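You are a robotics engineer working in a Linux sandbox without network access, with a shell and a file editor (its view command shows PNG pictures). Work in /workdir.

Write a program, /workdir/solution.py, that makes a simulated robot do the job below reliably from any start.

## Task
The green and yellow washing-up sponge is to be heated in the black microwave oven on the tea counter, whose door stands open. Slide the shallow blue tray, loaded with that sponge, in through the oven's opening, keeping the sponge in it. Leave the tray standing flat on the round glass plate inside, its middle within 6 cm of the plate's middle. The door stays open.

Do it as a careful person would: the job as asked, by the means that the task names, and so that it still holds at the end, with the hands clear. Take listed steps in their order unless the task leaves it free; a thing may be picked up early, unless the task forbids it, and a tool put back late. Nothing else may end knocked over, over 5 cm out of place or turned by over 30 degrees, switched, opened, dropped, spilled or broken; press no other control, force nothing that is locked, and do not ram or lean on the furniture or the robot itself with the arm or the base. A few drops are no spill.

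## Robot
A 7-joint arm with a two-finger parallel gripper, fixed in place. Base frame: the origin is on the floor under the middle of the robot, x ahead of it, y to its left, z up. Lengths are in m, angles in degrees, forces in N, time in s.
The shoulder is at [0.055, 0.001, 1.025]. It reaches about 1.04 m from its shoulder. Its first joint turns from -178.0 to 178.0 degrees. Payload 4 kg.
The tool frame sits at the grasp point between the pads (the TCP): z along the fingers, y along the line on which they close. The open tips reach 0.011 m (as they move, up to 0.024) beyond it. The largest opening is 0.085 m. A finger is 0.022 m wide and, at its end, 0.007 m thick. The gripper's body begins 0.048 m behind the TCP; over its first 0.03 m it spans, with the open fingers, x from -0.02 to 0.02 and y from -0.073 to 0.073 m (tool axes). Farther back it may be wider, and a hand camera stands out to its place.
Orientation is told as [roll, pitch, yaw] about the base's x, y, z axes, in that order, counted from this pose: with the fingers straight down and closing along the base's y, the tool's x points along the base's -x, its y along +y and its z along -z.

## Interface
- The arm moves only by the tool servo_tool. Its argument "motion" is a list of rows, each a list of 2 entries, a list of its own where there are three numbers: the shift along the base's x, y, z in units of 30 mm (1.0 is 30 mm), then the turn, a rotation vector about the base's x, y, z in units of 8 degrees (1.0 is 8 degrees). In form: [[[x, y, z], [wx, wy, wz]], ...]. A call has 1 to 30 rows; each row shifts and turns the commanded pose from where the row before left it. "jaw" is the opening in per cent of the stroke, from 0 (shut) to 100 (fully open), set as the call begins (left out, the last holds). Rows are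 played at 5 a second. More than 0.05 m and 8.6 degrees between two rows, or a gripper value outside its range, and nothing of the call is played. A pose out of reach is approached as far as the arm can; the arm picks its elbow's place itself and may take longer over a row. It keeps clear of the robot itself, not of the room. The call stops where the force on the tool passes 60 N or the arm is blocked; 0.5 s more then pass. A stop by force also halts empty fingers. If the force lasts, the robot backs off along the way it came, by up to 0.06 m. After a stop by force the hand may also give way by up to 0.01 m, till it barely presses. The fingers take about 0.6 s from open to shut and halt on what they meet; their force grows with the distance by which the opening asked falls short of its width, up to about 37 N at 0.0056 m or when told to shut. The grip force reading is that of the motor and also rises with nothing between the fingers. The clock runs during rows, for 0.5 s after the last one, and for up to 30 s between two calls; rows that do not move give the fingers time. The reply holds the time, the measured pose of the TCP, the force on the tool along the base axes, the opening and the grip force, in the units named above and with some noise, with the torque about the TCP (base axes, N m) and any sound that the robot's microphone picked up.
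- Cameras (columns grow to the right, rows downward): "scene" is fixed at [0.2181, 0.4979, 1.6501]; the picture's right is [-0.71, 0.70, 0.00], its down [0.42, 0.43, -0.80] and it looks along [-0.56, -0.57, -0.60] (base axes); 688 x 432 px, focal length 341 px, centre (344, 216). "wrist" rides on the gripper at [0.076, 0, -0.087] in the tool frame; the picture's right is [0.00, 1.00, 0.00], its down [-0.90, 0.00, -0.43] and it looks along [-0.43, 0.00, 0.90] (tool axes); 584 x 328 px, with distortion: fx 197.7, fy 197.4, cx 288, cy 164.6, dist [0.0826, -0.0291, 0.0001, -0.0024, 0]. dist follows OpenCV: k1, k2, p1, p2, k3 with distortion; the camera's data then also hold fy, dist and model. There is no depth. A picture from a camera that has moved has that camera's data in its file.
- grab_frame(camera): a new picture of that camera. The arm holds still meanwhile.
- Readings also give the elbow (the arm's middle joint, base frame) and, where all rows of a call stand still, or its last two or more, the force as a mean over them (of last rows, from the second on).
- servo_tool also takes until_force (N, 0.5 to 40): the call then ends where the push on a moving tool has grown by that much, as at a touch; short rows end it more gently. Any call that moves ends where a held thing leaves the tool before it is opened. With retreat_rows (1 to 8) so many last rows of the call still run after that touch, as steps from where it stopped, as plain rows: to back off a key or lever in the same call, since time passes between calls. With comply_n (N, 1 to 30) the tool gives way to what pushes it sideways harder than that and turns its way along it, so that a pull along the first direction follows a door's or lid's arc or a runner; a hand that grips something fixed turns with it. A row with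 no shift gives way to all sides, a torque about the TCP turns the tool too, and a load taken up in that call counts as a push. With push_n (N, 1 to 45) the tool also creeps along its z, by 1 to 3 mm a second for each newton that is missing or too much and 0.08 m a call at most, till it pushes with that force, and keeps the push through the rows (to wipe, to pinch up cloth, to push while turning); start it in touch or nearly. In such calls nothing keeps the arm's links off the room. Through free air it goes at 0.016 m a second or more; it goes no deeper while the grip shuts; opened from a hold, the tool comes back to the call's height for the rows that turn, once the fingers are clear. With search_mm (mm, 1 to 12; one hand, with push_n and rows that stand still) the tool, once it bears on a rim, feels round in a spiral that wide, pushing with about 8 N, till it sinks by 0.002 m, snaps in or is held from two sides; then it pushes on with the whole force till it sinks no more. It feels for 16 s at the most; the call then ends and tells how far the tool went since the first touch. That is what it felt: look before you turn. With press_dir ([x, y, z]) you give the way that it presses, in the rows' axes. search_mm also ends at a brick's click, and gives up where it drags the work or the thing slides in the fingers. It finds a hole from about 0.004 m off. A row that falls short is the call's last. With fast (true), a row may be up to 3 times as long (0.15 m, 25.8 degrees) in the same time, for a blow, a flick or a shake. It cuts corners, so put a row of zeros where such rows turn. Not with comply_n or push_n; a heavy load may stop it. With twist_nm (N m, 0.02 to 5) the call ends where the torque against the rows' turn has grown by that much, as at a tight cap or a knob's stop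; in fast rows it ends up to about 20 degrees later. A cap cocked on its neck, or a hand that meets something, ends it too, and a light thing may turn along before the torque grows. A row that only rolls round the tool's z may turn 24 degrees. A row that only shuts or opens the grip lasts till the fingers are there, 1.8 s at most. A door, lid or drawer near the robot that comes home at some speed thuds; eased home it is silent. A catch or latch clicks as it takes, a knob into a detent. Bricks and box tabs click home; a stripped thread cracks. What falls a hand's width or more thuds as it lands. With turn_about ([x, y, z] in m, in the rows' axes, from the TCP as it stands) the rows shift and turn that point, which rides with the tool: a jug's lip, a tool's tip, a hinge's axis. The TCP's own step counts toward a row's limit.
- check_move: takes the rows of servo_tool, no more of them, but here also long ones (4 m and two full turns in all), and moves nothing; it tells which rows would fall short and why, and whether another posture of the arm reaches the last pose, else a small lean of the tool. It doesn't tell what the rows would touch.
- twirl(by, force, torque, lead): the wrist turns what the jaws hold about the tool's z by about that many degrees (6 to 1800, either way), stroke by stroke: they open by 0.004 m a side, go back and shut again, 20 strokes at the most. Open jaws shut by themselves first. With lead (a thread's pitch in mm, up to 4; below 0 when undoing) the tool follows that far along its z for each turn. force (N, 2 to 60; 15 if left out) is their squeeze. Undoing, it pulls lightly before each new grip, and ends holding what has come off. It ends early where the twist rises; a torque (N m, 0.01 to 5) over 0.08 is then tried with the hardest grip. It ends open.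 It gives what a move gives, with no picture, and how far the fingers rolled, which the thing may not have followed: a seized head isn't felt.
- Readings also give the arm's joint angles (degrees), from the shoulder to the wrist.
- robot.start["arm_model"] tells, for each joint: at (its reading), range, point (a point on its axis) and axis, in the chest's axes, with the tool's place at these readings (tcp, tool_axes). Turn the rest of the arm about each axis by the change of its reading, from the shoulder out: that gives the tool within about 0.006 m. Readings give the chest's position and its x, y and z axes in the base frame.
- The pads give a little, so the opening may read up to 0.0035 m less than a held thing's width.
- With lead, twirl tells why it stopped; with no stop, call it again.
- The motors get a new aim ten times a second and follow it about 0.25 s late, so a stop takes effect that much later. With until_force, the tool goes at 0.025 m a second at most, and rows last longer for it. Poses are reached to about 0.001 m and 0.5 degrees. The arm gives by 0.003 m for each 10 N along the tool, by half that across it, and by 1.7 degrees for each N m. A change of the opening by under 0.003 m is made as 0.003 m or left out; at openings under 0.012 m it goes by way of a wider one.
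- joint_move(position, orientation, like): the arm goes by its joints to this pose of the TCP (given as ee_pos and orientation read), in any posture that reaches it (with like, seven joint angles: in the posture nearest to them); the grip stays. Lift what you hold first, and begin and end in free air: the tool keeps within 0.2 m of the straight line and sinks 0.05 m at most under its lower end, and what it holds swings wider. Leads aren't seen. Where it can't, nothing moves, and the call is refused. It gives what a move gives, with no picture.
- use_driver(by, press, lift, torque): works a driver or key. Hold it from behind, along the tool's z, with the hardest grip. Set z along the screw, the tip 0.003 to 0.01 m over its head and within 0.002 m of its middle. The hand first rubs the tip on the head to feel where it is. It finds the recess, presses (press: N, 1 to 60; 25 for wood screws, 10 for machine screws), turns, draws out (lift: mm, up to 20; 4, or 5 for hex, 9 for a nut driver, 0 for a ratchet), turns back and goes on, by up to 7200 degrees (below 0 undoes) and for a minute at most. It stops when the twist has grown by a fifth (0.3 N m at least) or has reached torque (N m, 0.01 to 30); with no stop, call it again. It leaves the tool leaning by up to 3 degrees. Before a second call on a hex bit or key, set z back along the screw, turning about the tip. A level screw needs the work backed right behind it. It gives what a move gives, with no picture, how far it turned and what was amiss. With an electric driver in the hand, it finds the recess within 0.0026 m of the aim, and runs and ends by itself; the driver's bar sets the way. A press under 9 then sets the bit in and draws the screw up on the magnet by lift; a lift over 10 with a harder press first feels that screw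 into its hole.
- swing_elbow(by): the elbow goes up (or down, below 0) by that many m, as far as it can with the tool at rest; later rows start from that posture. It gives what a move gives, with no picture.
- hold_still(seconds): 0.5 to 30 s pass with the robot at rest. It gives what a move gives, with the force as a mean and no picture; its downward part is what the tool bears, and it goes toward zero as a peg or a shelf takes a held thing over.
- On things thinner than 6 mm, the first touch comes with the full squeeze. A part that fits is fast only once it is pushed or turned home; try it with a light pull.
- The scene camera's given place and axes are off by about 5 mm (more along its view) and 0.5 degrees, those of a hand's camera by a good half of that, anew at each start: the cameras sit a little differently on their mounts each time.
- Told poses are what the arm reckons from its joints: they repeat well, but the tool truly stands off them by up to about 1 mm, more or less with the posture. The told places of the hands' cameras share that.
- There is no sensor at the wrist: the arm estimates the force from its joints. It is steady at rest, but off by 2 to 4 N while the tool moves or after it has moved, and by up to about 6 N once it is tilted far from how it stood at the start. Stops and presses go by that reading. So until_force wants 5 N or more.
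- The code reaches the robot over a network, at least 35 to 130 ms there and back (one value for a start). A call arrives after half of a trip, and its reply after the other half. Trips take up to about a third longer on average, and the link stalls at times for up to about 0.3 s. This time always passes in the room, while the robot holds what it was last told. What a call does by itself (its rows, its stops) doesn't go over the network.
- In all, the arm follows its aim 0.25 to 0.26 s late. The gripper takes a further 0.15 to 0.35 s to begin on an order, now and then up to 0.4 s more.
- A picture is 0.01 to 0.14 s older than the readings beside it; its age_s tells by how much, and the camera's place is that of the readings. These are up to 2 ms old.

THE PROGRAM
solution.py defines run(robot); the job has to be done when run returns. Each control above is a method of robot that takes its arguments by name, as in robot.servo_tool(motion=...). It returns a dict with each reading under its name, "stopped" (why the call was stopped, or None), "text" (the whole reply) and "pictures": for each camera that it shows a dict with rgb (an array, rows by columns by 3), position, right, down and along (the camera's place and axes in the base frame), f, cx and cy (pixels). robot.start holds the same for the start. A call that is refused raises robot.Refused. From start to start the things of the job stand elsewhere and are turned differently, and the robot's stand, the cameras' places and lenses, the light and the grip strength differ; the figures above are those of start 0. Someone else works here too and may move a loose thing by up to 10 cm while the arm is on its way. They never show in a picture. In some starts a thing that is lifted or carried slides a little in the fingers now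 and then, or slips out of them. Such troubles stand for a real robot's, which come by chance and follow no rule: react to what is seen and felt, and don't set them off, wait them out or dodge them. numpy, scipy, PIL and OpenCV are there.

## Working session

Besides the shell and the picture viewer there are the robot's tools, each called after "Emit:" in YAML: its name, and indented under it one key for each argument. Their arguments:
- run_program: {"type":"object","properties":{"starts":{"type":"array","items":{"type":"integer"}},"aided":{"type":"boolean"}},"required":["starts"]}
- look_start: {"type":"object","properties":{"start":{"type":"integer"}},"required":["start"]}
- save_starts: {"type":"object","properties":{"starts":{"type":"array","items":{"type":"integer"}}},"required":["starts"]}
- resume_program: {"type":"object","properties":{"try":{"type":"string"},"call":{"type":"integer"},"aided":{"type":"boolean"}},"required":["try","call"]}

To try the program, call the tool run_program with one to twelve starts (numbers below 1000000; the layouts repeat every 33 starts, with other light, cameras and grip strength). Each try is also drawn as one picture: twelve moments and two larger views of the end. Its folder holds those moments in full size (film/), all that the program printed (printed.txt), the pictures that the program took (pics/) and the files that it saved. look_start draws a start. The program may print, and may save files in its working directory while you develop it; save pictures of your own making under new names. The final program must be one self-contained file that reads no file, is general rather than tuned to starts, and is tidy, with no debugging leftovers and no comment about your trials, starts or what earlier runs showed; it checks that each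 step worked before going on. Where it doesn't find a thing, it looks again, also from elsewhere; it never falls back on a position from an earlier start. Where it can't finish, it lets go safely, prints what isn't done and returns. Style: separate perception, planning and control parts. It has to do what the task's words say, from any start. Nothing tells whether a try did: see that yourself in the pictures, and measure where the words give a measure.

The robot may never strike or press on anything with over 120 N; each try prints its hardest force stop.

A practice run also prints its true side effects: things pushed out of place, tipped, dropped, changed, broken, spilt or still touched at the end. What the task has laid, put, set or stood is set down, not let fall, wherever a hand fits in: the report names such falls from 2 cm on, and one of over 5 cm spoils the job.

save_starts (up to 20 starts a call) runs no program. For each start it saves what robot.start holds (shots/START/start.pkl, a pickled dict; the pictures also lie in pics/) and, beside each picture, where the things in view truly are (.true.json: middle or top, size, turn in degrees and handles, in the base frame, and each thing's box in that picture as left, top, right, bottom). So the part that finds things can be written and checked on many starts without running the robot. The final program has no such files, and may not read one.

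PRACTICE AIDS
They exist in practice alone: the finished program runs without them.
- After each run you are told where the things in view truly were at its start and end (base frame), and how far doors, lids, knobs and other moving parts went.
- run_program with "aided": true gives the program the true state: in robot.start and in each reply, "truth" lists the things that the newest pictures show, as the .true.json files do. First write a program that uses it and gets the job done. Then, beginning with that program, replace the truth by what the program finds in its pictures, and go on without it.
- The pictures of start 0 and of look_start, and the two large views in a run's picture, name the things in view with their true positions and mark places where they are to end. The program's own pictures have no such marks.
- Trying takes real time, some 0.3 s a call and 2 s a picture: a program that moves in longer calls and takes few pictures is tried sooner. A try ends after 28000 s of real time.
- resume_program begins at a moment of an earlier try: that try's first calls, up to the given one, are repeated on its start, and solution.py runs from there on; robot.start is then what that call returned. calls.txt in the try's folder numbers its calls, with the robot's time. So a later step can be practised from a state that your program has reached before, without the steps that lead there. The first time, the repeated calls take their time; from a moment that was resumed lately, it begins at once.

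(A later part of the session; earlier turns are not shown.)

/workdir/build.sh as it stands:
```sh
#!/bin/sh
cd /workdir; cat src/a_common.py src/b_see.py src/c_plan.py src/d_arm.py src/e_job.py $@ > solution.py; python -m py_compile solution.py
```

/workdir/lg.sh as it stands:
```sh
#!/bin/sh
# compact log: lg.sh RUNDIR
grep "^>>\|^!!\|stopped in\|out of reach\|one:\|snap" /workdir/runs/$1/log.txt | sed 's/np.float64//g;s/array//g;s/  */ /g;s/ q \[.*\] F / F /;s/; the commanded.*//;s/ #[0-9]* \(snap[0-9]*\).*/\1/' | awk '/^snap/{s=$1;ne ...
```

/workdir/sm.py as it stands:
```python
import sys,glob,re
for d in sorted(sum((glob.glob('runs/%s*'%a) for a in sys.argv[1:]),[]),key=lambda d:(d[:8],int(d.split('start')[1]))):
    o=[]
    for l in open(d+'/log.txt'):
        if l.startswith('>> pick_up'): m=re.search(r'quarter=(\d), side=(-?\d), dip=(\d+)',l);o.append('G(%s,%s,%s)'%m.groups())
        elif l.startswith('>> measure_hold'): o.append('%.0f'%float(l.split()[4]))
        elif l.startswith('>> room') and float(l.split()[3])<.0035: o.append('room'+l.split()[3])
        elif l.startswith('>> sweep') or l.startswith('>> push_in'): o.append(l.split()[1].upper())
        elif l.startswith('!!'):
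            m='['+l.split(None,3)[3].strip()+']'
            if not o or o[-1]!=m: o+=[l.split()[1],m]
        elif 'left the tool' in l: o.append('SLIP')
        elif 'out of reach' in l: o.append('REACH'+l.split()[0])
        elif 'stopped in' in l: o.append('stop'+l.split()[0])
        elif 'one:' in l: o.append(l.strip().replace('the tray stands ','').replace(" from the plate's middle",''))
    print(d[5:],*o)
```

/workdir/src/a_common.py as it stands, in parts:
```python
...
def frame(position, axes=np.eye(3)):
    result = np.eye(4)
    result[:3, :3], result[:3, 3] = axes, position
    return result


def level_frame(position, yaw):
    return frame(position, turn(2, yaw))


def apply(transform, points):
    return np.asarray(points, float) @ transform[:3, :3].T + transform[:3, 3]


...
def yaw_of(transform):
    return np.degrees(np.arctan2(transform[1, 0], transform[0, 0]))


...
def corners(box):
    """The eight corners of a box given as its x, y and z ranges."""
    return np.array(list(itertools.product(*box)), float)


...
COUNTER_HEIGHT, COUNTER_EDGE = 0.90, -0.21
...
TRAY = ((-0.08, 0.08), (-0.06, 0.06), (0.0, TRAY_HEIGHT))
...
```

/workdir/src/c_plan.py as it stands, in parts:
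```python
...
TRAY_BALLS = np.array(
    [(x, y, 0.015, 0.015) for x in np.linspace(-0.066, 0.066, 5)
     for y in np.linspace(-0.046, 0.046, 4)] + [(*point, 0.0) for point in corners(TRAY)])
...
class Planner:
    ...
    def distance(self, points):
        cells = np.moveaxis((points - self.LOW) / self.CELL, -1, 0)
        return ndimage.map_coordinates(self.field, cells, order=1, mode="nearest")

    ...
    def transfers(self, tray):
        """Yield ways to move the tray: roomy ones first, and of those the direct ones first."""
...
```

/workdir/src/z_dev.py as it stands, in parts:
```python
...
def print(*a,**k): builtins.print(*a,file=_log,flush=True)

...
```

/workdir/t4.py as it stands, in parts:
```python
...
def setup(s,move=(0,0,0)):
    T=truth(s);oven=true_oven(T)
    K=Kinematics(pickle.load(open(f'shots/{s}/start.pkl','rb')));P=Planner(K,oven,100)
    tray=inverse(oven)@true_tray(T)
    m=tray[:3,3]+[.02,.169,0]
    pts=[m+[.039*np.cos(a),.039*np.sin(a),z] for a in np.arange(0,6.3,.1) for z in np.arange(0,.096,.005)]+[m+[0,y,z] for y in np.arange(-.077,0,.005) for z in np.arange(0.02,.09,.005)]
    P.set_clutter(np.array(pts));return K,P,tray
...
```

```bash
cd /workdir && sed -n '/#35 /,/#41 /p' runs/009_start41/log.txt | cut -c1-330; echo ----; sed -n '/def pick_up/,/def carry/p' runs/009_start41/solution.py; echo ----; diff <(sed -n '/^class Job/,/^def run/p' runs/009_start41/solution.py) <(sed -n '/^class Job/,/^def run/p' runs/010_start40/solution.py) | head -120
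```

```text
  #35 snap12 wrist ([-0.015, -0.487, 0.915], -74.0, 0)
>> confirm_tray 1.6s at [-0.1093 -0.2296 -0.0002] yaw 20.1 tilt 0.0 ERR [ 0.1 -0.   0. ] 0.1 true tilt 0 sp [-2. -2.] 0 [ 0. -0. 20.]
  #36 servo 4 t 83.2 [-0.0812, -0.4772, 0.9676] q [-123, 25, 15, 131, 76, -58, -29] F [-1.1, -3.4, 1.3] w 0.0 29.8 ([-0.015, -0.487, 0.915], -74.0, 0)  
  #37 servo 30 t 90.1 [0.0206, -0.4476, 0.9594] q [-165, 37, -61, 145, 19, -32, 29] F [-1.7, -4.5, 1.6] w 0.0 29.9 ([-0.015, -0.487, 0.915], -74.0, 0)  
  #38 servo 30 t 92.9 [0.021, -0.4492, 0.9517] q [-171, 58, -82, 145, -22, -35, 77] F [-1.7, -3.9, 0.9] w 0.0 29.0 ([-0.015, -0.487, 0.915], -74.0, 0)  {'out of reach, approached as far as the arm can': 'row 3 (row 3: joint 4 at its end (1 is at the shoulder); short by 0.004 m and 0.0 degrees)'}
  #39 servo 4 t 94.6 [0.021, -0.4492, 0.9517] q [-171, 58, -82, 145, -22, -35, 77] F [-1.9, -4.0, 1.2] w 0.0167 0.1 ([-0.015, -0.487, 0.915], -74.0, 0)  
  #40 snap13 wrist ([-0.015, -0.487, 0.915], -74.0, 0)
>> confirm_tray 1.9s at [-0.1085 -0.2293 -0.0002] yaw 20.0 tilt 0.0 ERR [-0.8  0.   0.1] -0.0 true tilt 0 sp [-2.  0.] 0 [-0. -2. 20.]
  #41 servo 30 t 102.3 [-0.0806, -0.4767, 0.9322] q [-170, 43, -49, 132, 57, -27, 4] F [0.5, -3.3, 4.6] w 0.0167 0.1 ([-0.101, -0.505, 0.915], -69.0, 0)  
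----
    def pick_up(self, lifted):
        """Pinch the tray and lift it to this pose; take it anew if it slips or sinks far."""
        planned = self.tray
        for _ in range(4):
            self.confirm_tray(planned, 0.015)
            if not self.grip.spares(self.sponge):
                self.arm.open_to(0)
                self.move(self.grip.sweep(self.tray), self.GENTLE)
                self.arm.open_to(AJAR)
                self.confirm_tray(planned, 0.015)
            way_in = self.grip.way_out(self.tray)[::-1]
            self.move(way_in, self.CREEP, until_force=10)
            if self.pose[2] < way_in[-1][2] + 0.005:
                self.arm.open_to(0)
            if self.arm.pinches_wall:
                self.held = self.grip.held
                if (self.move([lifted], self.CAREFUL) and self.arm.pinches_wall
                        and self.measure_hold() < 0.010):
                    return
            self.set_down(self.tray)
        raise Setback("the tray does not stay in the fingers")

    def carry(self, path):
def pick_up(self,lifted):
    if not hasattr(self,'did') and is_before_oven(self.tray):
        self.did=True;g=self.grip;p=g.pose(self.tray);self.confirm_tray(self.tray,.015);p=g.pose(self.tray)
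        self.arm.open_to(0);far=2*TRAY_HALF[1-g.quarter%2]-.004
        d=0.052 if g.side>0 else 0.044
        self.move([shifted(p,0,-g.side*i,u) for i,u in ((0,HOVER),(far-.012,HOVER),(far-.012,.019),(far-d,.019),(far-d+.004,HOVER),(0,HOVER))],.02)
        self.arm.open_to(AJAR)
    return _pick(self,lifted)
_ep=entry_places
def entry_places(yaw): 
    p=_ep(yaw);return p[:4]+p[3:4]
Job.pick_up=pick_up

import pickle
np.set_printoptions(precision=4,suppress=True,linewidth=200)
class Spy:
    def __init__(s,robot):
        s.r=robot;s.start=robot.start;s.Refused=robot.Refused;s.truth={};s.n=0;s.k=0;s.last=s.start;s.upd(s.start)
    def upd(s,r):
        for x in r.get('truth') or []: s.truth[x['name']]=x
        if 'ee_pos' in r: s.last=r
    def __getattr__(s,name):
        def call(**k):
            r=getattr(s.r,name)(**k);s.upd(r);s.k+=1
            known=('stopped','text','t','ee_pos','orientation','force','ft_torque','gripper_width','grasp_force','joint angles','elbow',"joints allow a turn about the tool's z of",'chest position','chest axes','truth','pictures','mean force')
            tr=[(x['centre'],x['yaw'],x['tilt']) for x in r.get('truth') or [] if x['name']=='ticket tray']
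            if name=='grab_frame':
                p=dict(r['pictures'][k['camera']]);p.update(cam=k['camera'],truth=dict(s.truth),reading={a:b for a,b in s.last.items() if a not in('pictures','truth')})
                pickle.dump(p,open('snap%02d.pkl'%s.n,'wb'));print('  #%d snap%02d'%(s.k,s.n),k['camera'],*tr);s.n+=1
            elif 'ee_pos' in r:
                print('  #%d'%s.k,name[:5],len(k.get('motion',[])),'t',r['t'],r['ee_pos'],'q',[round(x) for x in r['joint angles']],'F',r['force'],'w',r['gripper_width'],r['grasp_force'],*tr,r['stopped'] or '',{a:b for a,b in r.items() if a not in known} or '')
            else: print('  #%d'%s.k,name,r['text'][:200])
            return r
        return call
_run=run
def run(robot): _run(Spy(robot))
import builtins,io
_log=open('log.txt','w')
def print(*a,**k): builtins.print(*a,file=_log,flush=True)

import time as _t
def _wrap(cls,name,show=None):
    f=getattr(cls,name)
    def g(self,*a,**k):
        t=_t.time()
        try: r=f(self,*a,**k)
        except Exception as e: print('!!',name,type(e).__name__,e);raise
        print('>>',name,'%.1fs'%(_t.time()-t),show(self,r,a) if show else '');return r
    setattr(cls,name,g)
def tilt_of(t): return np.degrees(np.arccos(np.clip(t[2,2],-1,1)))
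def _err(job,f):
    t=job.arm.robot.truth.get('ticket tray');s='at %s yaw %.1f tilt %.1f'%(f[:3,3],yaw_of(f),tilt_of(f))
    if t: s+=' ERR %s %.1f true tilt %s'%(((apply(inverse(job.oven@f),t['centre'])-[0,0,.015])*1000).round(1),wrap(2*(yaw_of(job.oven@f)-t['yaw']))/2,t['tilt'])
    return s
def _sp(j):
    t=j.arm.robot.truth.get('counter sponge')
    return ' sp %s %.0f %s'%((j.sponge[:2,3]*1000).round(),yaw_of(j.sponge),(apply(inverse(j.oven@j.tray),t['centre'])*1000).round() if t else '')
_wrap(Job,'adopt_oven',lambda j,r,a:(r,r and (j.oven[:3,3],round(yaw_of(j.oven),2),j.mount[:3,3],'plate',apply(j.oven,PLATE_MIDDLE),pickle.dump((j.oven,yaw_of(j.sight.to_door),j.mount),open('fit.pkl','wb')))))
_wrap(Job,'find_tray',lambda j,r,a:_err(j,j.tray)+_sp(j))
_wrap(Job,'confirm_tray',lambda j,r,a:_err(j,j.tray)+_sp(j))
_wrap(Job,'measure_hold',lambda j,r,a:'slide %.1f %s %s'%(r*1000,Rotation.from_matrix((inverse(j.grip.held)@j.held)[:3,:3]).as_rotvec(degrees=True).round(1),_err(j,j.tool@j.held)))
_wrap(Job,'pick_up',lambda j,r,a:j.grip)
_wrap(Job,'room',lambda j,r,a:round(r,4))
_wrap(Grip,'sweep')
for _n in 'descend carry slide_in set_down let_go push_in face'.split(): _wrap(Job,_n)
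_cl=[]
_wrap(Sight,'clutter',lambda j,r,a:(_cl.append(0),np.save('clutter%d.npy'%len(_cl),r),len(r))[2])
----
220,222c220
<                 self.arm.open_to(0)
<                 self.move(self.grip.sweep(self.tray), self.GENTLE)
<                 self.arm.open_to(AJAR)
---
>                 self.push_sponge_aside()
234a233,239
> 
>     def push_sponge_aside(self):
>         self.arm.open_to(0)
>         swept = self.move(self.grip.sweep(self.tray), self.GENTLE, until_force=10)
>         self.arm.open_to(AJAR)
>         if not swept:
>             raise Setback("the sponge lies in the fingers' way")
```

```bash
cd /workdir && ./build.sh src/z_dev.py && echo built
```

```text
built
```

Emit:
resume_program:
  try: "010_start40"
  call: 53
  aided: true

```text
start 40: the program ran to its end; ended at 252 s after 50 calls; force stops 0; side effects: none; picture: runs/015_start40/film.png
truly, at the start (base frame, m): ticket tray middle [0.225, 0.547, 0.915], turned 52.0 degrees; microwave plate top [0.594, 0.525, 0.952], turned -38.0 degrees; microwave door middle [0.222, 0.372, 1.041], turned to 100.0 degrees (shut 0.0, open 100.0); counter sponge middle [0.225, 0.547, 0.92]; mug middle [0.12, 0.656, 0.947], turned -38.0 degrees
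truly, at the end (base frame, m): ticket tray middle [0.58, 0.505, 0.967], turned 51.0 degrees; microwave power dial middle [0.647, 0.237, 1.094], turned to 180.0 degrees (shut 0.0, open 180.0); microwave timer dial middle [0.647, 0.237, 0.997], turned to -0.0 degrees (shut 0.0, open 300.0); counter sponge middle [0.557, 0.491, 0.972]; microwave door middle [0.222, 0.372, 1.041], turned to 100.0 degrees (shut 0.0, open 100.0); microwave turntable middle [0.594, 0.525, 0.948], turned to -0.0 degrees (shut 0.0, open 90.0)
truly, parts that move: microwave door turns from 0 (shut) to 100 (open) degrees: 100 at the start, 100 to 100 on the way, 100 at the end; microwave power dial turns from 0 (shut) to 180 (open) degrees: 180 at the start, 180 to 180 on the way, 180 at the end; microwave timer dial turns from 0 (shut) to 300 (open) degrees: -0 at the start, -0 to -0 on the way, -0 at the end; microwave turntable turns from 0 (shut) to 90 (open) degrees: 0 at the start, 0 to 0 on the way, -0 at the end
```

```bash
cd /workdir && d=$(ls runs | tail -1); echo $d; ./lg.sh $d 170
```

```text
015_start40
 find_tray at [-0.0082 -0.1898 0.0309] yaw 9.5 tilt 22.0 ERR [ 1.4 0. -0.7] 0.2 true tilt 22 sp [-24. 4.] 0 [-28. 0. 19.]
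 room 0.0224
snap08 confirm_tray at [-0.0072 -0.1899 0.0299] yaw 9.2 tilt 22.0 ERR [0.9 0.3 0.6] -0.1 true tilt 22 sp [-30. -2.] 0 [-28. 0. 20.]
snap09 measure_hold slide 0.8 [-0.5 0.2 -0. ] at [-0.007 -0.1903 0.0681] yaw 9.3 tilt 22.0 ERR [-0.5 -1.2 0.9] 0.0 true tilt 22
 pick_up Grip(quarter=0, side=-1, dip=38, along=-0.02)
 room 0.0323
snap10 measure_hold slide 0.9 [-0.4 0.1 -0.1] at [-0.1097 -0.139 0.0362] yaw 19.9 tilt 0.5 ERR [-1.4 -0.2 0.5] 0.6 true tilt 1
  #26 servo 15 t 196.1 [0.4323, 0.285, 0.9385] F [-1.1, 1.4, -0.3] w 0.0036 25.1 ([0.384, 0.322, 0.915], 72.0, 0) stopped in row 14: the force on the tool changed by as m
  #27 servo 5 t 197.7 [0.4323, 0.2852, 0.9388] F [-0.9, 1.0, -0.8] w 0.0036 24.6 ([0.384, 0.322, 0.915], 72.0, 0) stopped in row 5: the force on the tool changed by as mu
snap11 confirm_tray at [-0.1102 -0.1411 -0.0002] yaw 20.2 tilt 0.0 ERR [-0.5 -0.5 0.9] -0.1 true tilt 0 sp [-30. -2.] 0 [-29. -0. 21.]
 room 0.043
snap12 confirm_tray at [-0.11 -0.1408 -0.0001] yaw 20.3 tilt 0.0 ERR [-0.8 -0.6 0.8] -0.0 true tilt 0 sp [-30. -2.] 0 [-29. -0. 21.]
snap13 measure_hold slide 1.9 [-0.3 0.2 -0. ] at [-0.1103 -0.1409 0.0345] yaw 20.2 tilt 0.9 ERR [-1.6 -1.1 1.1] -0.2 true tilt 1
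 pick_up Grip(quarter=0, side=-1, dip=29.0, along=(-0.028000000000000004))
 room 0.0217
snap14 measure_hold slide 4.1 [-0.1 0.1 0.1] at [-0.0636 -0.1806 0.1476] yaw 0.3 tilt 0.3 ERR [-1.7 -0.6 1.1] -0.0 true tilt 1
snap15 measure_hold slide 3.6 [-0.4 -0.2 -0. ] at [ 0.0708 -0.1812 0.0761] yaw -0.2 tilt 0.5 ERR [-0.7 -0.2 0.6] 0.5 true tilt 0
 room 0.0012
 room 0.0032
 room 0.0051
 room 0.004
 room 0.0051
snap16 measure_hold slide 3.2 [-0.5 -0.1 0.1] at [ 0.1557 -0.182 0.0591] yaw -0.1 tilt 0.7 ERR [-1.3 -0.2 0.6] 0.6 true tilt 0
snap17 confirm_tray at [ 0.1553 -0.1815 0.0519] yaw -0.5 tilt 0.1 ERR [-0.7 -0.6 0.7] 0.2 true tilt 0 sp [-30. 8.] -3 [-26. 9. 21.]
 Done: the tray stands 2.4 cm from the plate's middle.
```

```bash
cd /workdir && cat > t10.py <<'E'
from t4 import *
rng=np.random.default_rng(5)
for s in range(33):
    K,P,t0=setup(s)
    for rep in range(2):
        while True:
            a=rng.uniform(0,6.28);r=rng.uniform(.04,.1)
            tray=frame([r*np.cos(a),r*np.sin(a),0])@t0@level_frame([0,0,0],rng.uniform(-25,25))
            own=(P.distance(apply(tray,TRAY_BALLS[:,:3]))-TRAY_BALLS[:,3]).min()
            if own>0.008 and apply(tray,corners(TRAY))[:,0].min()>COUNTER_EDGE: break
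        t1=time.time();t=next(P.transfers(tray),None)
        print(s,'%.2f %.2f %.0f own %.0f'%(*tray[:2,3],yaw_of(tray),own*1000),'NONE' if t is None else (t.grip.quarter,t.grip.side,t.grip.dip),'%.0fs'%(time.time()-t1),flush=True)
E
OMP_NUM_THREADS=1 nohup python t10.py > t10.log 2>&1 &
```

```text
(no output)
```

Emit:
run_program:
  starts: [198,199,200,201,202,203,204,205,206,207,208]

```text
start 198: the program ran to its end; ended at 85 s after 36 calls; force stops 0; side effects: none; picture: runs/016_start198/film.png
truly, at the start (base frame, m): ticket tray middle [0.284, -0.459, 0.915], turned -88.0 degrees; microwave plate top [-0.008, -0.769, 0.952], turned -178.0 degrees; microwave power dial middle [-0.235, -0.584, 1.094], turned to 180.0 degrees (shut 0.0, open 180.0); microwave timer dial middle [-0.235, -0.584, 0.997], turned to -0.0 degrees (shut 0.0, open 300.0); microwave door middle [0.177, -0.412, 1.041], turned to 100.0 degrees (shut 0.0, open 100.0)
truly, at the end (base frame, m): ticket tray middle [-0.01, -0.743, 0.967], turned -88.0 degrees; microwave door middle [0.177, -0.412, 1.041], turned to 100.0 degrees (shut 0.0, open 100.0); microwave power dial middle [-0.235, -0.584, 1.094], turned to 180.0 degrees (shut 0.0, open 180.0); microwave turntable middle [-0.008, -0.769, 0.948], turned to -0.0 degrees (shut 0.0, open 90.0); lid middle [0.286, -0.816, 1.11], turned -88.0 degrees
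truly, parts that move: microwave power dial turns from 0 (shut) to 180 (open) degrees: 180 at the start, 180 to 180 on the way, 180 at the end; microwave timer dial turns from 0 (shut) to 300 (open) degrees: -0 at the start, -0 to -0 on the way, -0 at the end; microwave door turns from 0 (shut) to 100 (open) degrees: 100 at the start, 100 to 100 on the way, 100 at the end; microwave turntable turns from 0 (shut) to 90 (open) degrees: 0 at the start, 0 to 0 on the way, -0 at the end

start 199: the program ran to its end; ended at 88 s after 36 calls; force stops 0; side effects: none; picture: runs/016_start199/film.png
truly, at the start (base frame, m): ticket tray middle [0.512, -0.18, 0.915], turned -50.0 degrees; microwave plate top [0.486, -0.615, 0.952], turned -140.0 degrees; microwave power dial middle [0.192, -0.612, 1.094], turned to 180.0 degrees (shut 0.0, open 180.0); microwave timer dial middle [0.192, -0.612, 0.997], turned to -0.0 degrees (shut 0.0, open 300.0); microwave door middle [0.407, -0.221, 1.041], turned to 100.0 degrees (shut 0.0, open 100.0)
truly, at the end (base frame, m): ticket tray middle [0.47, -0.597, 0.967], turned -50.0 degrees; microwave door middle [0.407, -0.221, 1.041], turned to 100.0 degrees (shut 0.0, open 100.0); microwave power dial middle [0.192, -0.612, 1.094], turned to 180.0 degrees (shut 0.0, open 180.0); counter sponge middle [0.47, -0.597, 0.972]; microwave timer dial middle [0.192, -0.612, 0.997], turned to -0.0 degrees (shut 0.0, open 300.0); microwave turntable middle [0.486, -0.615, 0.948], turned to -0.0 degrees (shut 0.0, open 90.0); lid middle [0.745, -0.469, 1.11], turned -50.0 degrees
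truly, parts that move: microwave power dial turns from 0 (shut) to 180 (open) degrees: 180 at the start, 180 to 180 on the way, 180 at the end; microwave timer dial turns from 0 (shut) to 300 (open) degrees: -0 at the start, -0 to -0 on the way, -0 at the end; microwave door turns from 0 (shut) to 100 (open) degrees: 100 at the start, 100 to 100 on the way, 100 at the end; microwave turntable turns from 0 (shut) to 90 (open) degrees: 0 at the start, 0 to 0 on the way, -0 at the end

start 200: the program ran to its end; ended at 86 s after 36 calls; force stops 0; side effects: none; picture: runs/016_start200/film.png
truly, at the start (base frame, m): ticket tray middle [0.572, -0.221, 0.915], turned -48.0 degrees; microwave power dial middle [0.207, -0.658, 1.094], turned to 180.0 degrees (shut 0.0, open 180.0); microwave door middle [0.412, -0.261, 1.041], turned to 100.0 degrees (shut 0.0, open 100.0); microwave timer dial middle [0.207, -0.658, 0.997], turned to -0.0 degrees (shut 0.0, open 300.0)
truly, at the end (base frame, m): ticket tray middle [0.481, -0.635, 0.967], turned -48.0 degrees; microwave door middle [0.412, -0.261, 1.041], turned to 100.0 degrees (shut 0.0, open 100.0); microwave power dial middle [0.207, -0.658, 1.094], turned to 180.0 degrees (shut 0.0, open 180.0); microwave turntable middle [0.5, -0.653, 0.948], turned to 0.0 degrees (shut 0.0, open 90.0); microwave timer dial middle [0.207, -0.658, 0.997], turned to -0.0 degrees (shut 0.0, open 300.0); lid middle [0.756, -0.5, 1.11], turned -48.0 degrees; water bottle middle [0.756, -0.5, 1.006], turned -48.0 degrees
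truly, parts that move: microwave power dial turns from 0 (shut) to 180 (open) degrees: 180 at the start, 180 to 180 on the way, 180 at the end; microwave door turns from 0 (shut) to 100 (open) degrees: 100 at the start, 100 to 100 on the way, 100 at the end; microwave timer dial turns from 0 (shut) to 300 (open) degrees: -0 at the start, -0 to -0 on the way, -0 at the end; kettle switch turns from 0 (shut) to 14 (open) degrees: 0 at the start, 0 to 0 on the way, 0 at the end; microwave turntable turns from 0 (shut) to 90 (open) degrees: 0 at the start, 0 to 0 on the way, 0 at the end

start 201: the program ran to its end; ended at 80 s after 38 calls; force stops 0; side effects: none; picture: runs/016_start201/film.png
truly, at the start (base frame, m): ticket tray middle [0.28, -0.555, 0.915], turned -89.0 degrees; microwave plate top [-0.016, -0.779, 0.952], turned -179.0 degrees; microwave door middle [0.171, -0.423, 1.041], turned to 100.0 degrees (shut 0.0, open 100.0); microwave timer dial middle [-0.242, -0.591, 0.997], turned to -0.0 degrees (shut 0.0, open 300.0); counter sponge middle [0.28, -0.555, 0.92]
truly, at the end (base frame, m): ticket tray middle [-0.018, -0.754, 0.967], turned -89.0 degrees; microwave door middle [0.171, -0.423, 1.041], turned to 100.0 degrees (shut 0.0, open 100.0); microwave power dial middle [-0.242, -0.591, 1.094], turned to 180.0 degrees (shut 0.0, open 180.0); counter sponge middle [-0.015, -0.755, 0.972]; microwave turntable middle [-0.016, -0.779, 0.948], turned to -0.1 degrees (shut 0.0, open 90.0); microwave timer dial middle [-0.242, -0.591, 0.997], turned to -0.0 degrees (shut 0.0, open 300.0); lid middle [0.278, -0.828, 1.11], turned -89.0 degrees
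truly, parts that move: microwave door turns from 0 (shut) to 100 (open) degrees: 100 at the start, 100 to 100 on the way, 100 at the end; microwave timer dial turns from 0 (shut) to 300 (open) degrees: -0 at the start, -0 to -0 on the way, -0 at the end; microwave power dial turns from 0 (shut) to 180 (open) degrees: 180 at the start, 180 to 180 on the way, 180 at the end; microwave turntable turns from 0 (shut) to 90 (open) degrees: 0 at the start, -0.1 to 0 on the way, -0.1 at the end

start 202: the program ran to its end; ended at 88 s after 38 calls; force stops 0; side effects: none; picture: runs/016_start202/film.png
truly, at the start (base frame, m): ticket tray middle [0.347, -0.489, 0.915], turned -88.0 degrees; microwave plate top [-0.005, -0.773, 0.952], turned -178.0 degrees; microwave door middle [0.181, -0.416, 1.041], turned to 100.0 degrees (shut 0.0, open 100.0); counter sponge middle [0.347, -0.489, 0.92]; microwave power dial middle [-0.232, -0.587, 1.094], turned to 180.0 degrees (shut 0.0, open 180.0); microwave timer dial middle [-0.232, -0.587, 0.997], turned to -0.0 degrees (shut 0.0, open 300.0)
truly, at the end (base frame, m): ticket tray middle [-0.007, -0.748, 0.967], turned -88.0 degrees; microwave door middle [0.181, -0.416, 1.041], turned to 100.0 degrees (shut 0.0, open 100.0); microwave power dial middle [-0.232, -0.587, 1.094], turned to 180.0 degrees (shut 0.0, open 180.0); counter sponge middle [-0.006, -0.748, 0.972]; microwave turntable middle [-0.005, -0.773, 0.948], turned to 0.0 degrees (shut 0.0, open 90.0); microwave timer dial middle [-0.232, -0.587, 0.997], turned to -0.0 degrees (shut 0.0, open 300.0); lid middle [0.289, -0.821, 1.11], turned -88.0 degrees; water bottle middle [0.289, -0.821, 1.006], turned -88.0 degrees
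truly, parts that move: microwave door turns from 0 (shut) to 100 (open) degrees: 100 at the start, 100 to 100 on the way, 100 at the end; microwave power dial turns from 0 (shut) to 180 (open) degrees: 180 at the start, 180 to 180 on the way, 180 at the end; microwave timer dial turns from 0 (shut) to 300 (open) degrees: -0 at the start, -0 to -0 on the way, -0 at the end; kettle switch turns from 0 (shut) to 14 (open) degrees: 0 at the start, 0 to 0 on the way, 0 at the end; microwave turntable turns from 0 (shut) to 90 (open) degrees: 0 at the start, 0 to 0 on the way, 0 at the end

start 203: the program ran to its end; ended at 152 s after 51 calls; force stops 0; side effects: none; picture: runs/016_start203/film.png
truly, at the start (base frame, m): ticket tray middle [0.068, 0.75, 0.915], turned 38.0 degrees; microwave door middle [0.033, 0.587, 1.041], turned to 100.0 degrees (shut 0.0, open 100.0); counter sponge middle [0.068, 0.75, 0.92]
truly, at the end (base frame, m): ticket tray middle [0.414, 0.636, 0.967], turned 39.0 degrees; microwave timer dial middle [0.416, 0.358, 0.997], turned to -0.0 degrees (shut 0.0, open 300.0); microwave turntable middle [0.43, 0.651, 0.948], turned to -0.0 degrees (shut 0.0, open 90.0); microwave door middle [0.033, 0.587, 1.041], turned to 100.0 degrees (shut 0.0, open 100.0); lid middle [0.292, 0.915, 1.11], turned 38.0 degrees
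truly, parts that move: microwave door turns from 0 (shut) to 100 (open) degrees: 100 at the start, 100 to 100 on the way, 100 at the end; microwave power dial turns from 0 (shut) to 180 (open) degrees: 180 at the start, 180 to 180 on the way, 180 at the end; microwave timer dial turns from 0 (shut) to 300 (open) degrees: -0 at the start, -0 to -0 on the way, -0 at the end; microwave turntable turns from 0 (shut) to 90 (open) degrees: 0 at the start, 0 to 0 on the way, -0 at the end

start 204: the program ran to its end; ended at 90 s after 35 calls; force stops 0; side effects: none; picture: runs/016_start204/film.png
truly, at the start (base frame, m): ticket tray middle [0.393, -0.491, 0.915], turned -92.0 degrees; microwave plate top [0.05, -0.752, 0.952], turned 178.0 degrees; microwave door middle [0.259, -0.408, 1.041], turned to 100.0 degrees (shut 0.0, open 100.0); counter sponge middle [0.393, -0.491, 0.92]; mug middle [0.542, -0.516, 0.947], turned 178.0 degrees
truly, at the end (base frame, m): ticket tray middle [0.05, -0.728, 0.967], turned -92.0 degrees; microwave door middle [0.259, -0.408, 1.041], turned to 100.0 degrees (shut 0.0, open 100.0); microwave power dial middle [-0.164, -0.552, 1.094], turned to 180.0 degrees (shut 0.0, open 180.0); counter sponge middle [0.052, -0.731, 0.972]; lid middle [0.341, -0.819, 1.11], turned -92.0 degrees; microwave turntable middle [0.05, -0.752, 0.948], turned to -0.0 degrees (shut 0.0, open 90.0); microwave timer dial middle [-0.164, -0.552, 0.997], turned to -0.0 degrees (shut 0.0, open 300.0); water bottle middle [0.341, -0.819, 1.006], turned -92.0 degrees
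truly, parts that move: microwave door turns from 0 (shut) to 100 (open) degrees: 100 at the start, 100 to 100 on the way, 100 at the end; microwave power dial turns from 0 (shut) to 180 (open) degrees: 180 at the start, 180 to 180 on the way, 180 at the end; microwave timer dial turns from 0 (shut) to 300 (open) degrees: -0 at the start, -0 to -0 on the way, -0 at the end; microwave turntable turns from 0 (shut) to 90 (open) degrees: 0 at the start, 0 to 0 on the way, -0 at the end

start 205: the program ran to its end; ended at 136 s after 52 calls; force stops 0; side effects: none; picture: runs/016_start205/film.png
truly, at the start (base frame, m): ticket tray middle [0.225, 0.547, 0.915], turned 52.0 degrees; microwave door middle [0.222, 0.372, 1.041], turned to 100.0 degrees (shut 0.0, open 100.0); microwave power dial middle [0.647, 0.237, 1.094], turned to 180.0 degrees (shut 0.0, open 180.0); microwave timer dial middle [0.647, 0.237, 0.997], turned to -0.0 degrees (shut 0.0, open 300.0); counter sponge middle [0.225, 0.547, 0.92]
truly, at the end (base frame, m): ticket tray middle [0.58, 0.507, 0.967], turned 52.0 degrees; microwave power dial middle [0.647, 0.237, 1.094], turned to 180.0 degrees (shut 0.0, open 180.0); microwave timer dial middle [0.647, 0.237, 0.997], turned to -0.0 degrees (shut 0.0, open 300.0); microwave turntable middle [0.594, 0.525, 0.948], turned to 0.1 degrees (shut 0.0, open 90.0); microwave door middle [0.222, 0.372, 1.041], turned to 100.0 degrees (shut 0.0, open 100.0)
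truly, parts that move: microwave door turns from 0 (shut) to 100 (open) degrees: 100 at the start, 100 to 100 on the way, 100 at the end; microwave power dial turns from 0 (shut) to 180 (open) degrees: 180 at the start, 180 to 180 on the way, 180 at the end; microwave timer dial turns from 0 (shut) to 300 (open) degrees: -0 at the start, -0 to -0 on the way, -0 at the end; microwave turntable turns from 0 (shut) to 90 (open) degrees: 0 at the start, 0 to 0.1 on the way, 0.1 at the end

start 206: the program ran to its end; ended at 118 s after 50 calls; force stops 0; side effects: none; picture: runs/016_start206/film.png
truly, at the start (base frame, m): ticket tray middle [0.313, -0.525, 0.915], turned -94.0 degrees; microwave plate top [0.015, -0.779, 0.952], turned 176.0 degrees; microwave door middle [0.235, -0.442, 1.041], turned to 100.0 degrees (shut 0.0, open 100.0); counter sponge middle [0.313, -0.525, 0.92]; mug middle [0.461, -0.556, 0.947], turned 176.0 degrees; mug middle [0.6, -0.565, 0.947], turned 176.0 degrees
truly, at the end (base frame, m): ticket tray middle [0.016, -0.754, 0.967], turned -94.0 degrees; microwave power dial middle [-0.192, -0.571, 1.094], turned to 180.0 degrees (shut 0.0, open 180.0); microwave timer dial middle [-0.192, -0.571, 0.997], turned to -0.0 degrees (shut 0.0, open 300.0); counter sponge middle [0.017, -0.755, 0.972]; microwave turntable middle [0.015, -0.779, 0.948], turned to 0.1 degrees (shut 0.0, open 90.0); microwave door middle [0.235, -0.442, 1.041], turned to 100.0 degrees (shut 0.0, open 100.0)
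truly, parts that move: microwave door turns from 0 (shut) to 100 (open) degrees: 100 at the start, 100 to 100 on the way, 100 at the end; microwave power dial turns from 0 (shut) to 180 (open) degrees: 180 at the start, 180 to 180 on the way, 180 at the end; microwave timer dial turns from 0 (shut) to 300 (open) degrees: -0 at the start, -0 to -0 on the way, -0 at the end; microwave turntable turns from 0 (shut) to 90 (open) degrees: 0 at the start, 0 to 0.1 on the way, 0.1 at the end

start 207: the program ran to its end; ended at 86 s after 36 calls; force stops 0; side effects: none; picture: runs/016_start207/film.png
truly, at the start (base frame, m): ticket tray middle [0.634, -0.102, 0.915], turned -41.0 degrees; microwave plate top [0.628, -0.529, 0.952], turned -131.0 degrees; microwave door middle [0.489, -0.151, 1.041], turned to 100.0 degrees (shut 0.0, open 100.0); microwave power dial middle [0.337, -0.571, 1.094], turned to 180.0 degrees (shut 0.0, open 180.0); microwave timer dial middle [0.337, -0.571, 0.997], turned to -0.0 degrees (shut 0.0, open 300.0)
truly, at the end (base frame, m): ticket tray middle [0.607, -0.513, 0.967], turned -41.0 degrees; microwave door middle [0.489, -0.151, 1.041], turned to 100.0 degrees (shut 0.0, open 100.0); microwave power dial middle [0.337, -0.571, 1.094], turned to 180.0 degrees (shut 0.0, open 180.0); counter sponge middle [0.608, -0.513, 0.972]; lid middle [0.861, -0.344, 1.11], turned -41.0 degrees; microwave turntable middle [0.628, -0.529, 0.948], turned to 0.0 degrees (shut 0.0, open 90.0); microwave timer dial middle [0.337, -0.571, 0.997], turned to -0.0 degrees (shut 0.0, open 300.0); water bottle middle [0.861, -0.344, 1.006], turned -41.0 degrees
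truly, parts that move: microwave door turns from 0 (shut) to 100 (open) degrees: 100 at the start, 100 to 100 on the way, 100 at the end; microwave power dial turns from 0 (shut) to 180 (open) degrees: 180 at the start, 180 to 180 on the way, 180 at the end; microwave timer dial turns from 0 (shut) to 300 (open) degrees: -0 at the start, -0 to -0 on the way, -0 at the end; microwave turntable turns from 0 (shut) to 90 (open) degrees: 0 at the start, 0 to 0 on the way, 0 at the end

start 208: the program ran to its end; ended at 158 s after 50 calls; force stops 0; side effects: none; picture: runs/016_start208/film.png
truly, at the start (base frame, m): ticket tray middle [0.567, 0.561, 0.915], turned 0.0 degrees; microwave plate top [0.778, 0.257, 0.952], turned -90.0 degrees; microwave power dial middle [0.584, 0.037, 1.094], turned to 180.0 degrees (shut 0.0, open 180.0); microwave timer dial middle [0.584, 0.037, 0.997], turned to -0.0 degrees (shut 0.0, open 300.0)
truly, at the end (base frame, m): ticket tray middle [0.755, 0.257, 0.967], turned 0.0 degrees; microwave door middle [0.428, 0.455, 1.041], turned to 100.0 degrees (shut 0.0, open 100.0); microwave power dial middle [0.584, 0.037, 1.094], turned to 180.0 degrees (shut 0.0, open 180.0); counter sponge middle [0.753, 0.257, 0.972]; lid middle [0.836, 0.55, 1.11], turned 0.0 degrees; microwave turntable middle [0.778, 0.257, 0.948], turned to 0.0 degrees (shut 0.0, open 90.0); microwave timer dial middle [0.584, 0.037, 0.997], turned to -0.0 degrees (shut 0.0, open 300.0); water bottle middle [0.836, 0.55, 1.006], turned 0.0 degrees
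truly, parts that move: microwave power dial turns from 0 (shut) to 180 (open) degrees: 180 at the start, 180 to 180 on the way, 180 at the end; microwave timer dial turns from 0 (shut) to 300 (open) degrees: -0 at the start, -0 to -0 on the way, -0 at the end; microwave door turns from 0 (shut) to 100 (open) degrees: 100 at the start, 100 to 100 on the way, 100 at the end; microwave turntable turns from 0 (shut) to 90 (open) degrees: 0 at the start, 0 to 0 on the way, 0 at the end
```

```bash
cd /workdir && python sm.py 016; wc -l t10.log; grep NONE t10.log
```

```text
016_start198 -1 G(0,1,29) 1 4 7 Done: 2.5 cm.
016_start199 1 G(0,1,29) -1 2 2 Done: 2.3 cm.
016_start200 1 G(0,1,29) -2 1 2 Done: 2.5 cm.
016_start201 0 G(0,1,29) 0 4 4 Done: 2.3 cm.
016_start202 0 G(0,1,29) -3 1 1 Done: 2.4 cm.
016_start203 0 G(1,1,75) 5 0 G(0,-1,29) 7 6 5 Done: 2.2 cm.
016_start204 0 G(0,1,29) 7 10 11 Done: 2.4 cm.
016_start205 -0 G(0,1,50) 7 2 G(0,-1,29) 1 4 room0.003 10 Done: 2.2 cm.
016_start206 -1 G(0,1,62) 5 -0 G(0,-1,29) -0 -1 -2 Done: 2.2 cm.
016_start207 -1 G(0,1,29) -4 1 3 Done: 2.5 cm.
016_start208 -2 G(1,1,75) 5 -3 G(0,1,29) -3 0 2 Done: 2.3 cm.
66 t10.log
10 0.06 0.16 16 own 17 NONE 0s
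12 0.02 0.12 -21 own 13 NONE 0s
```

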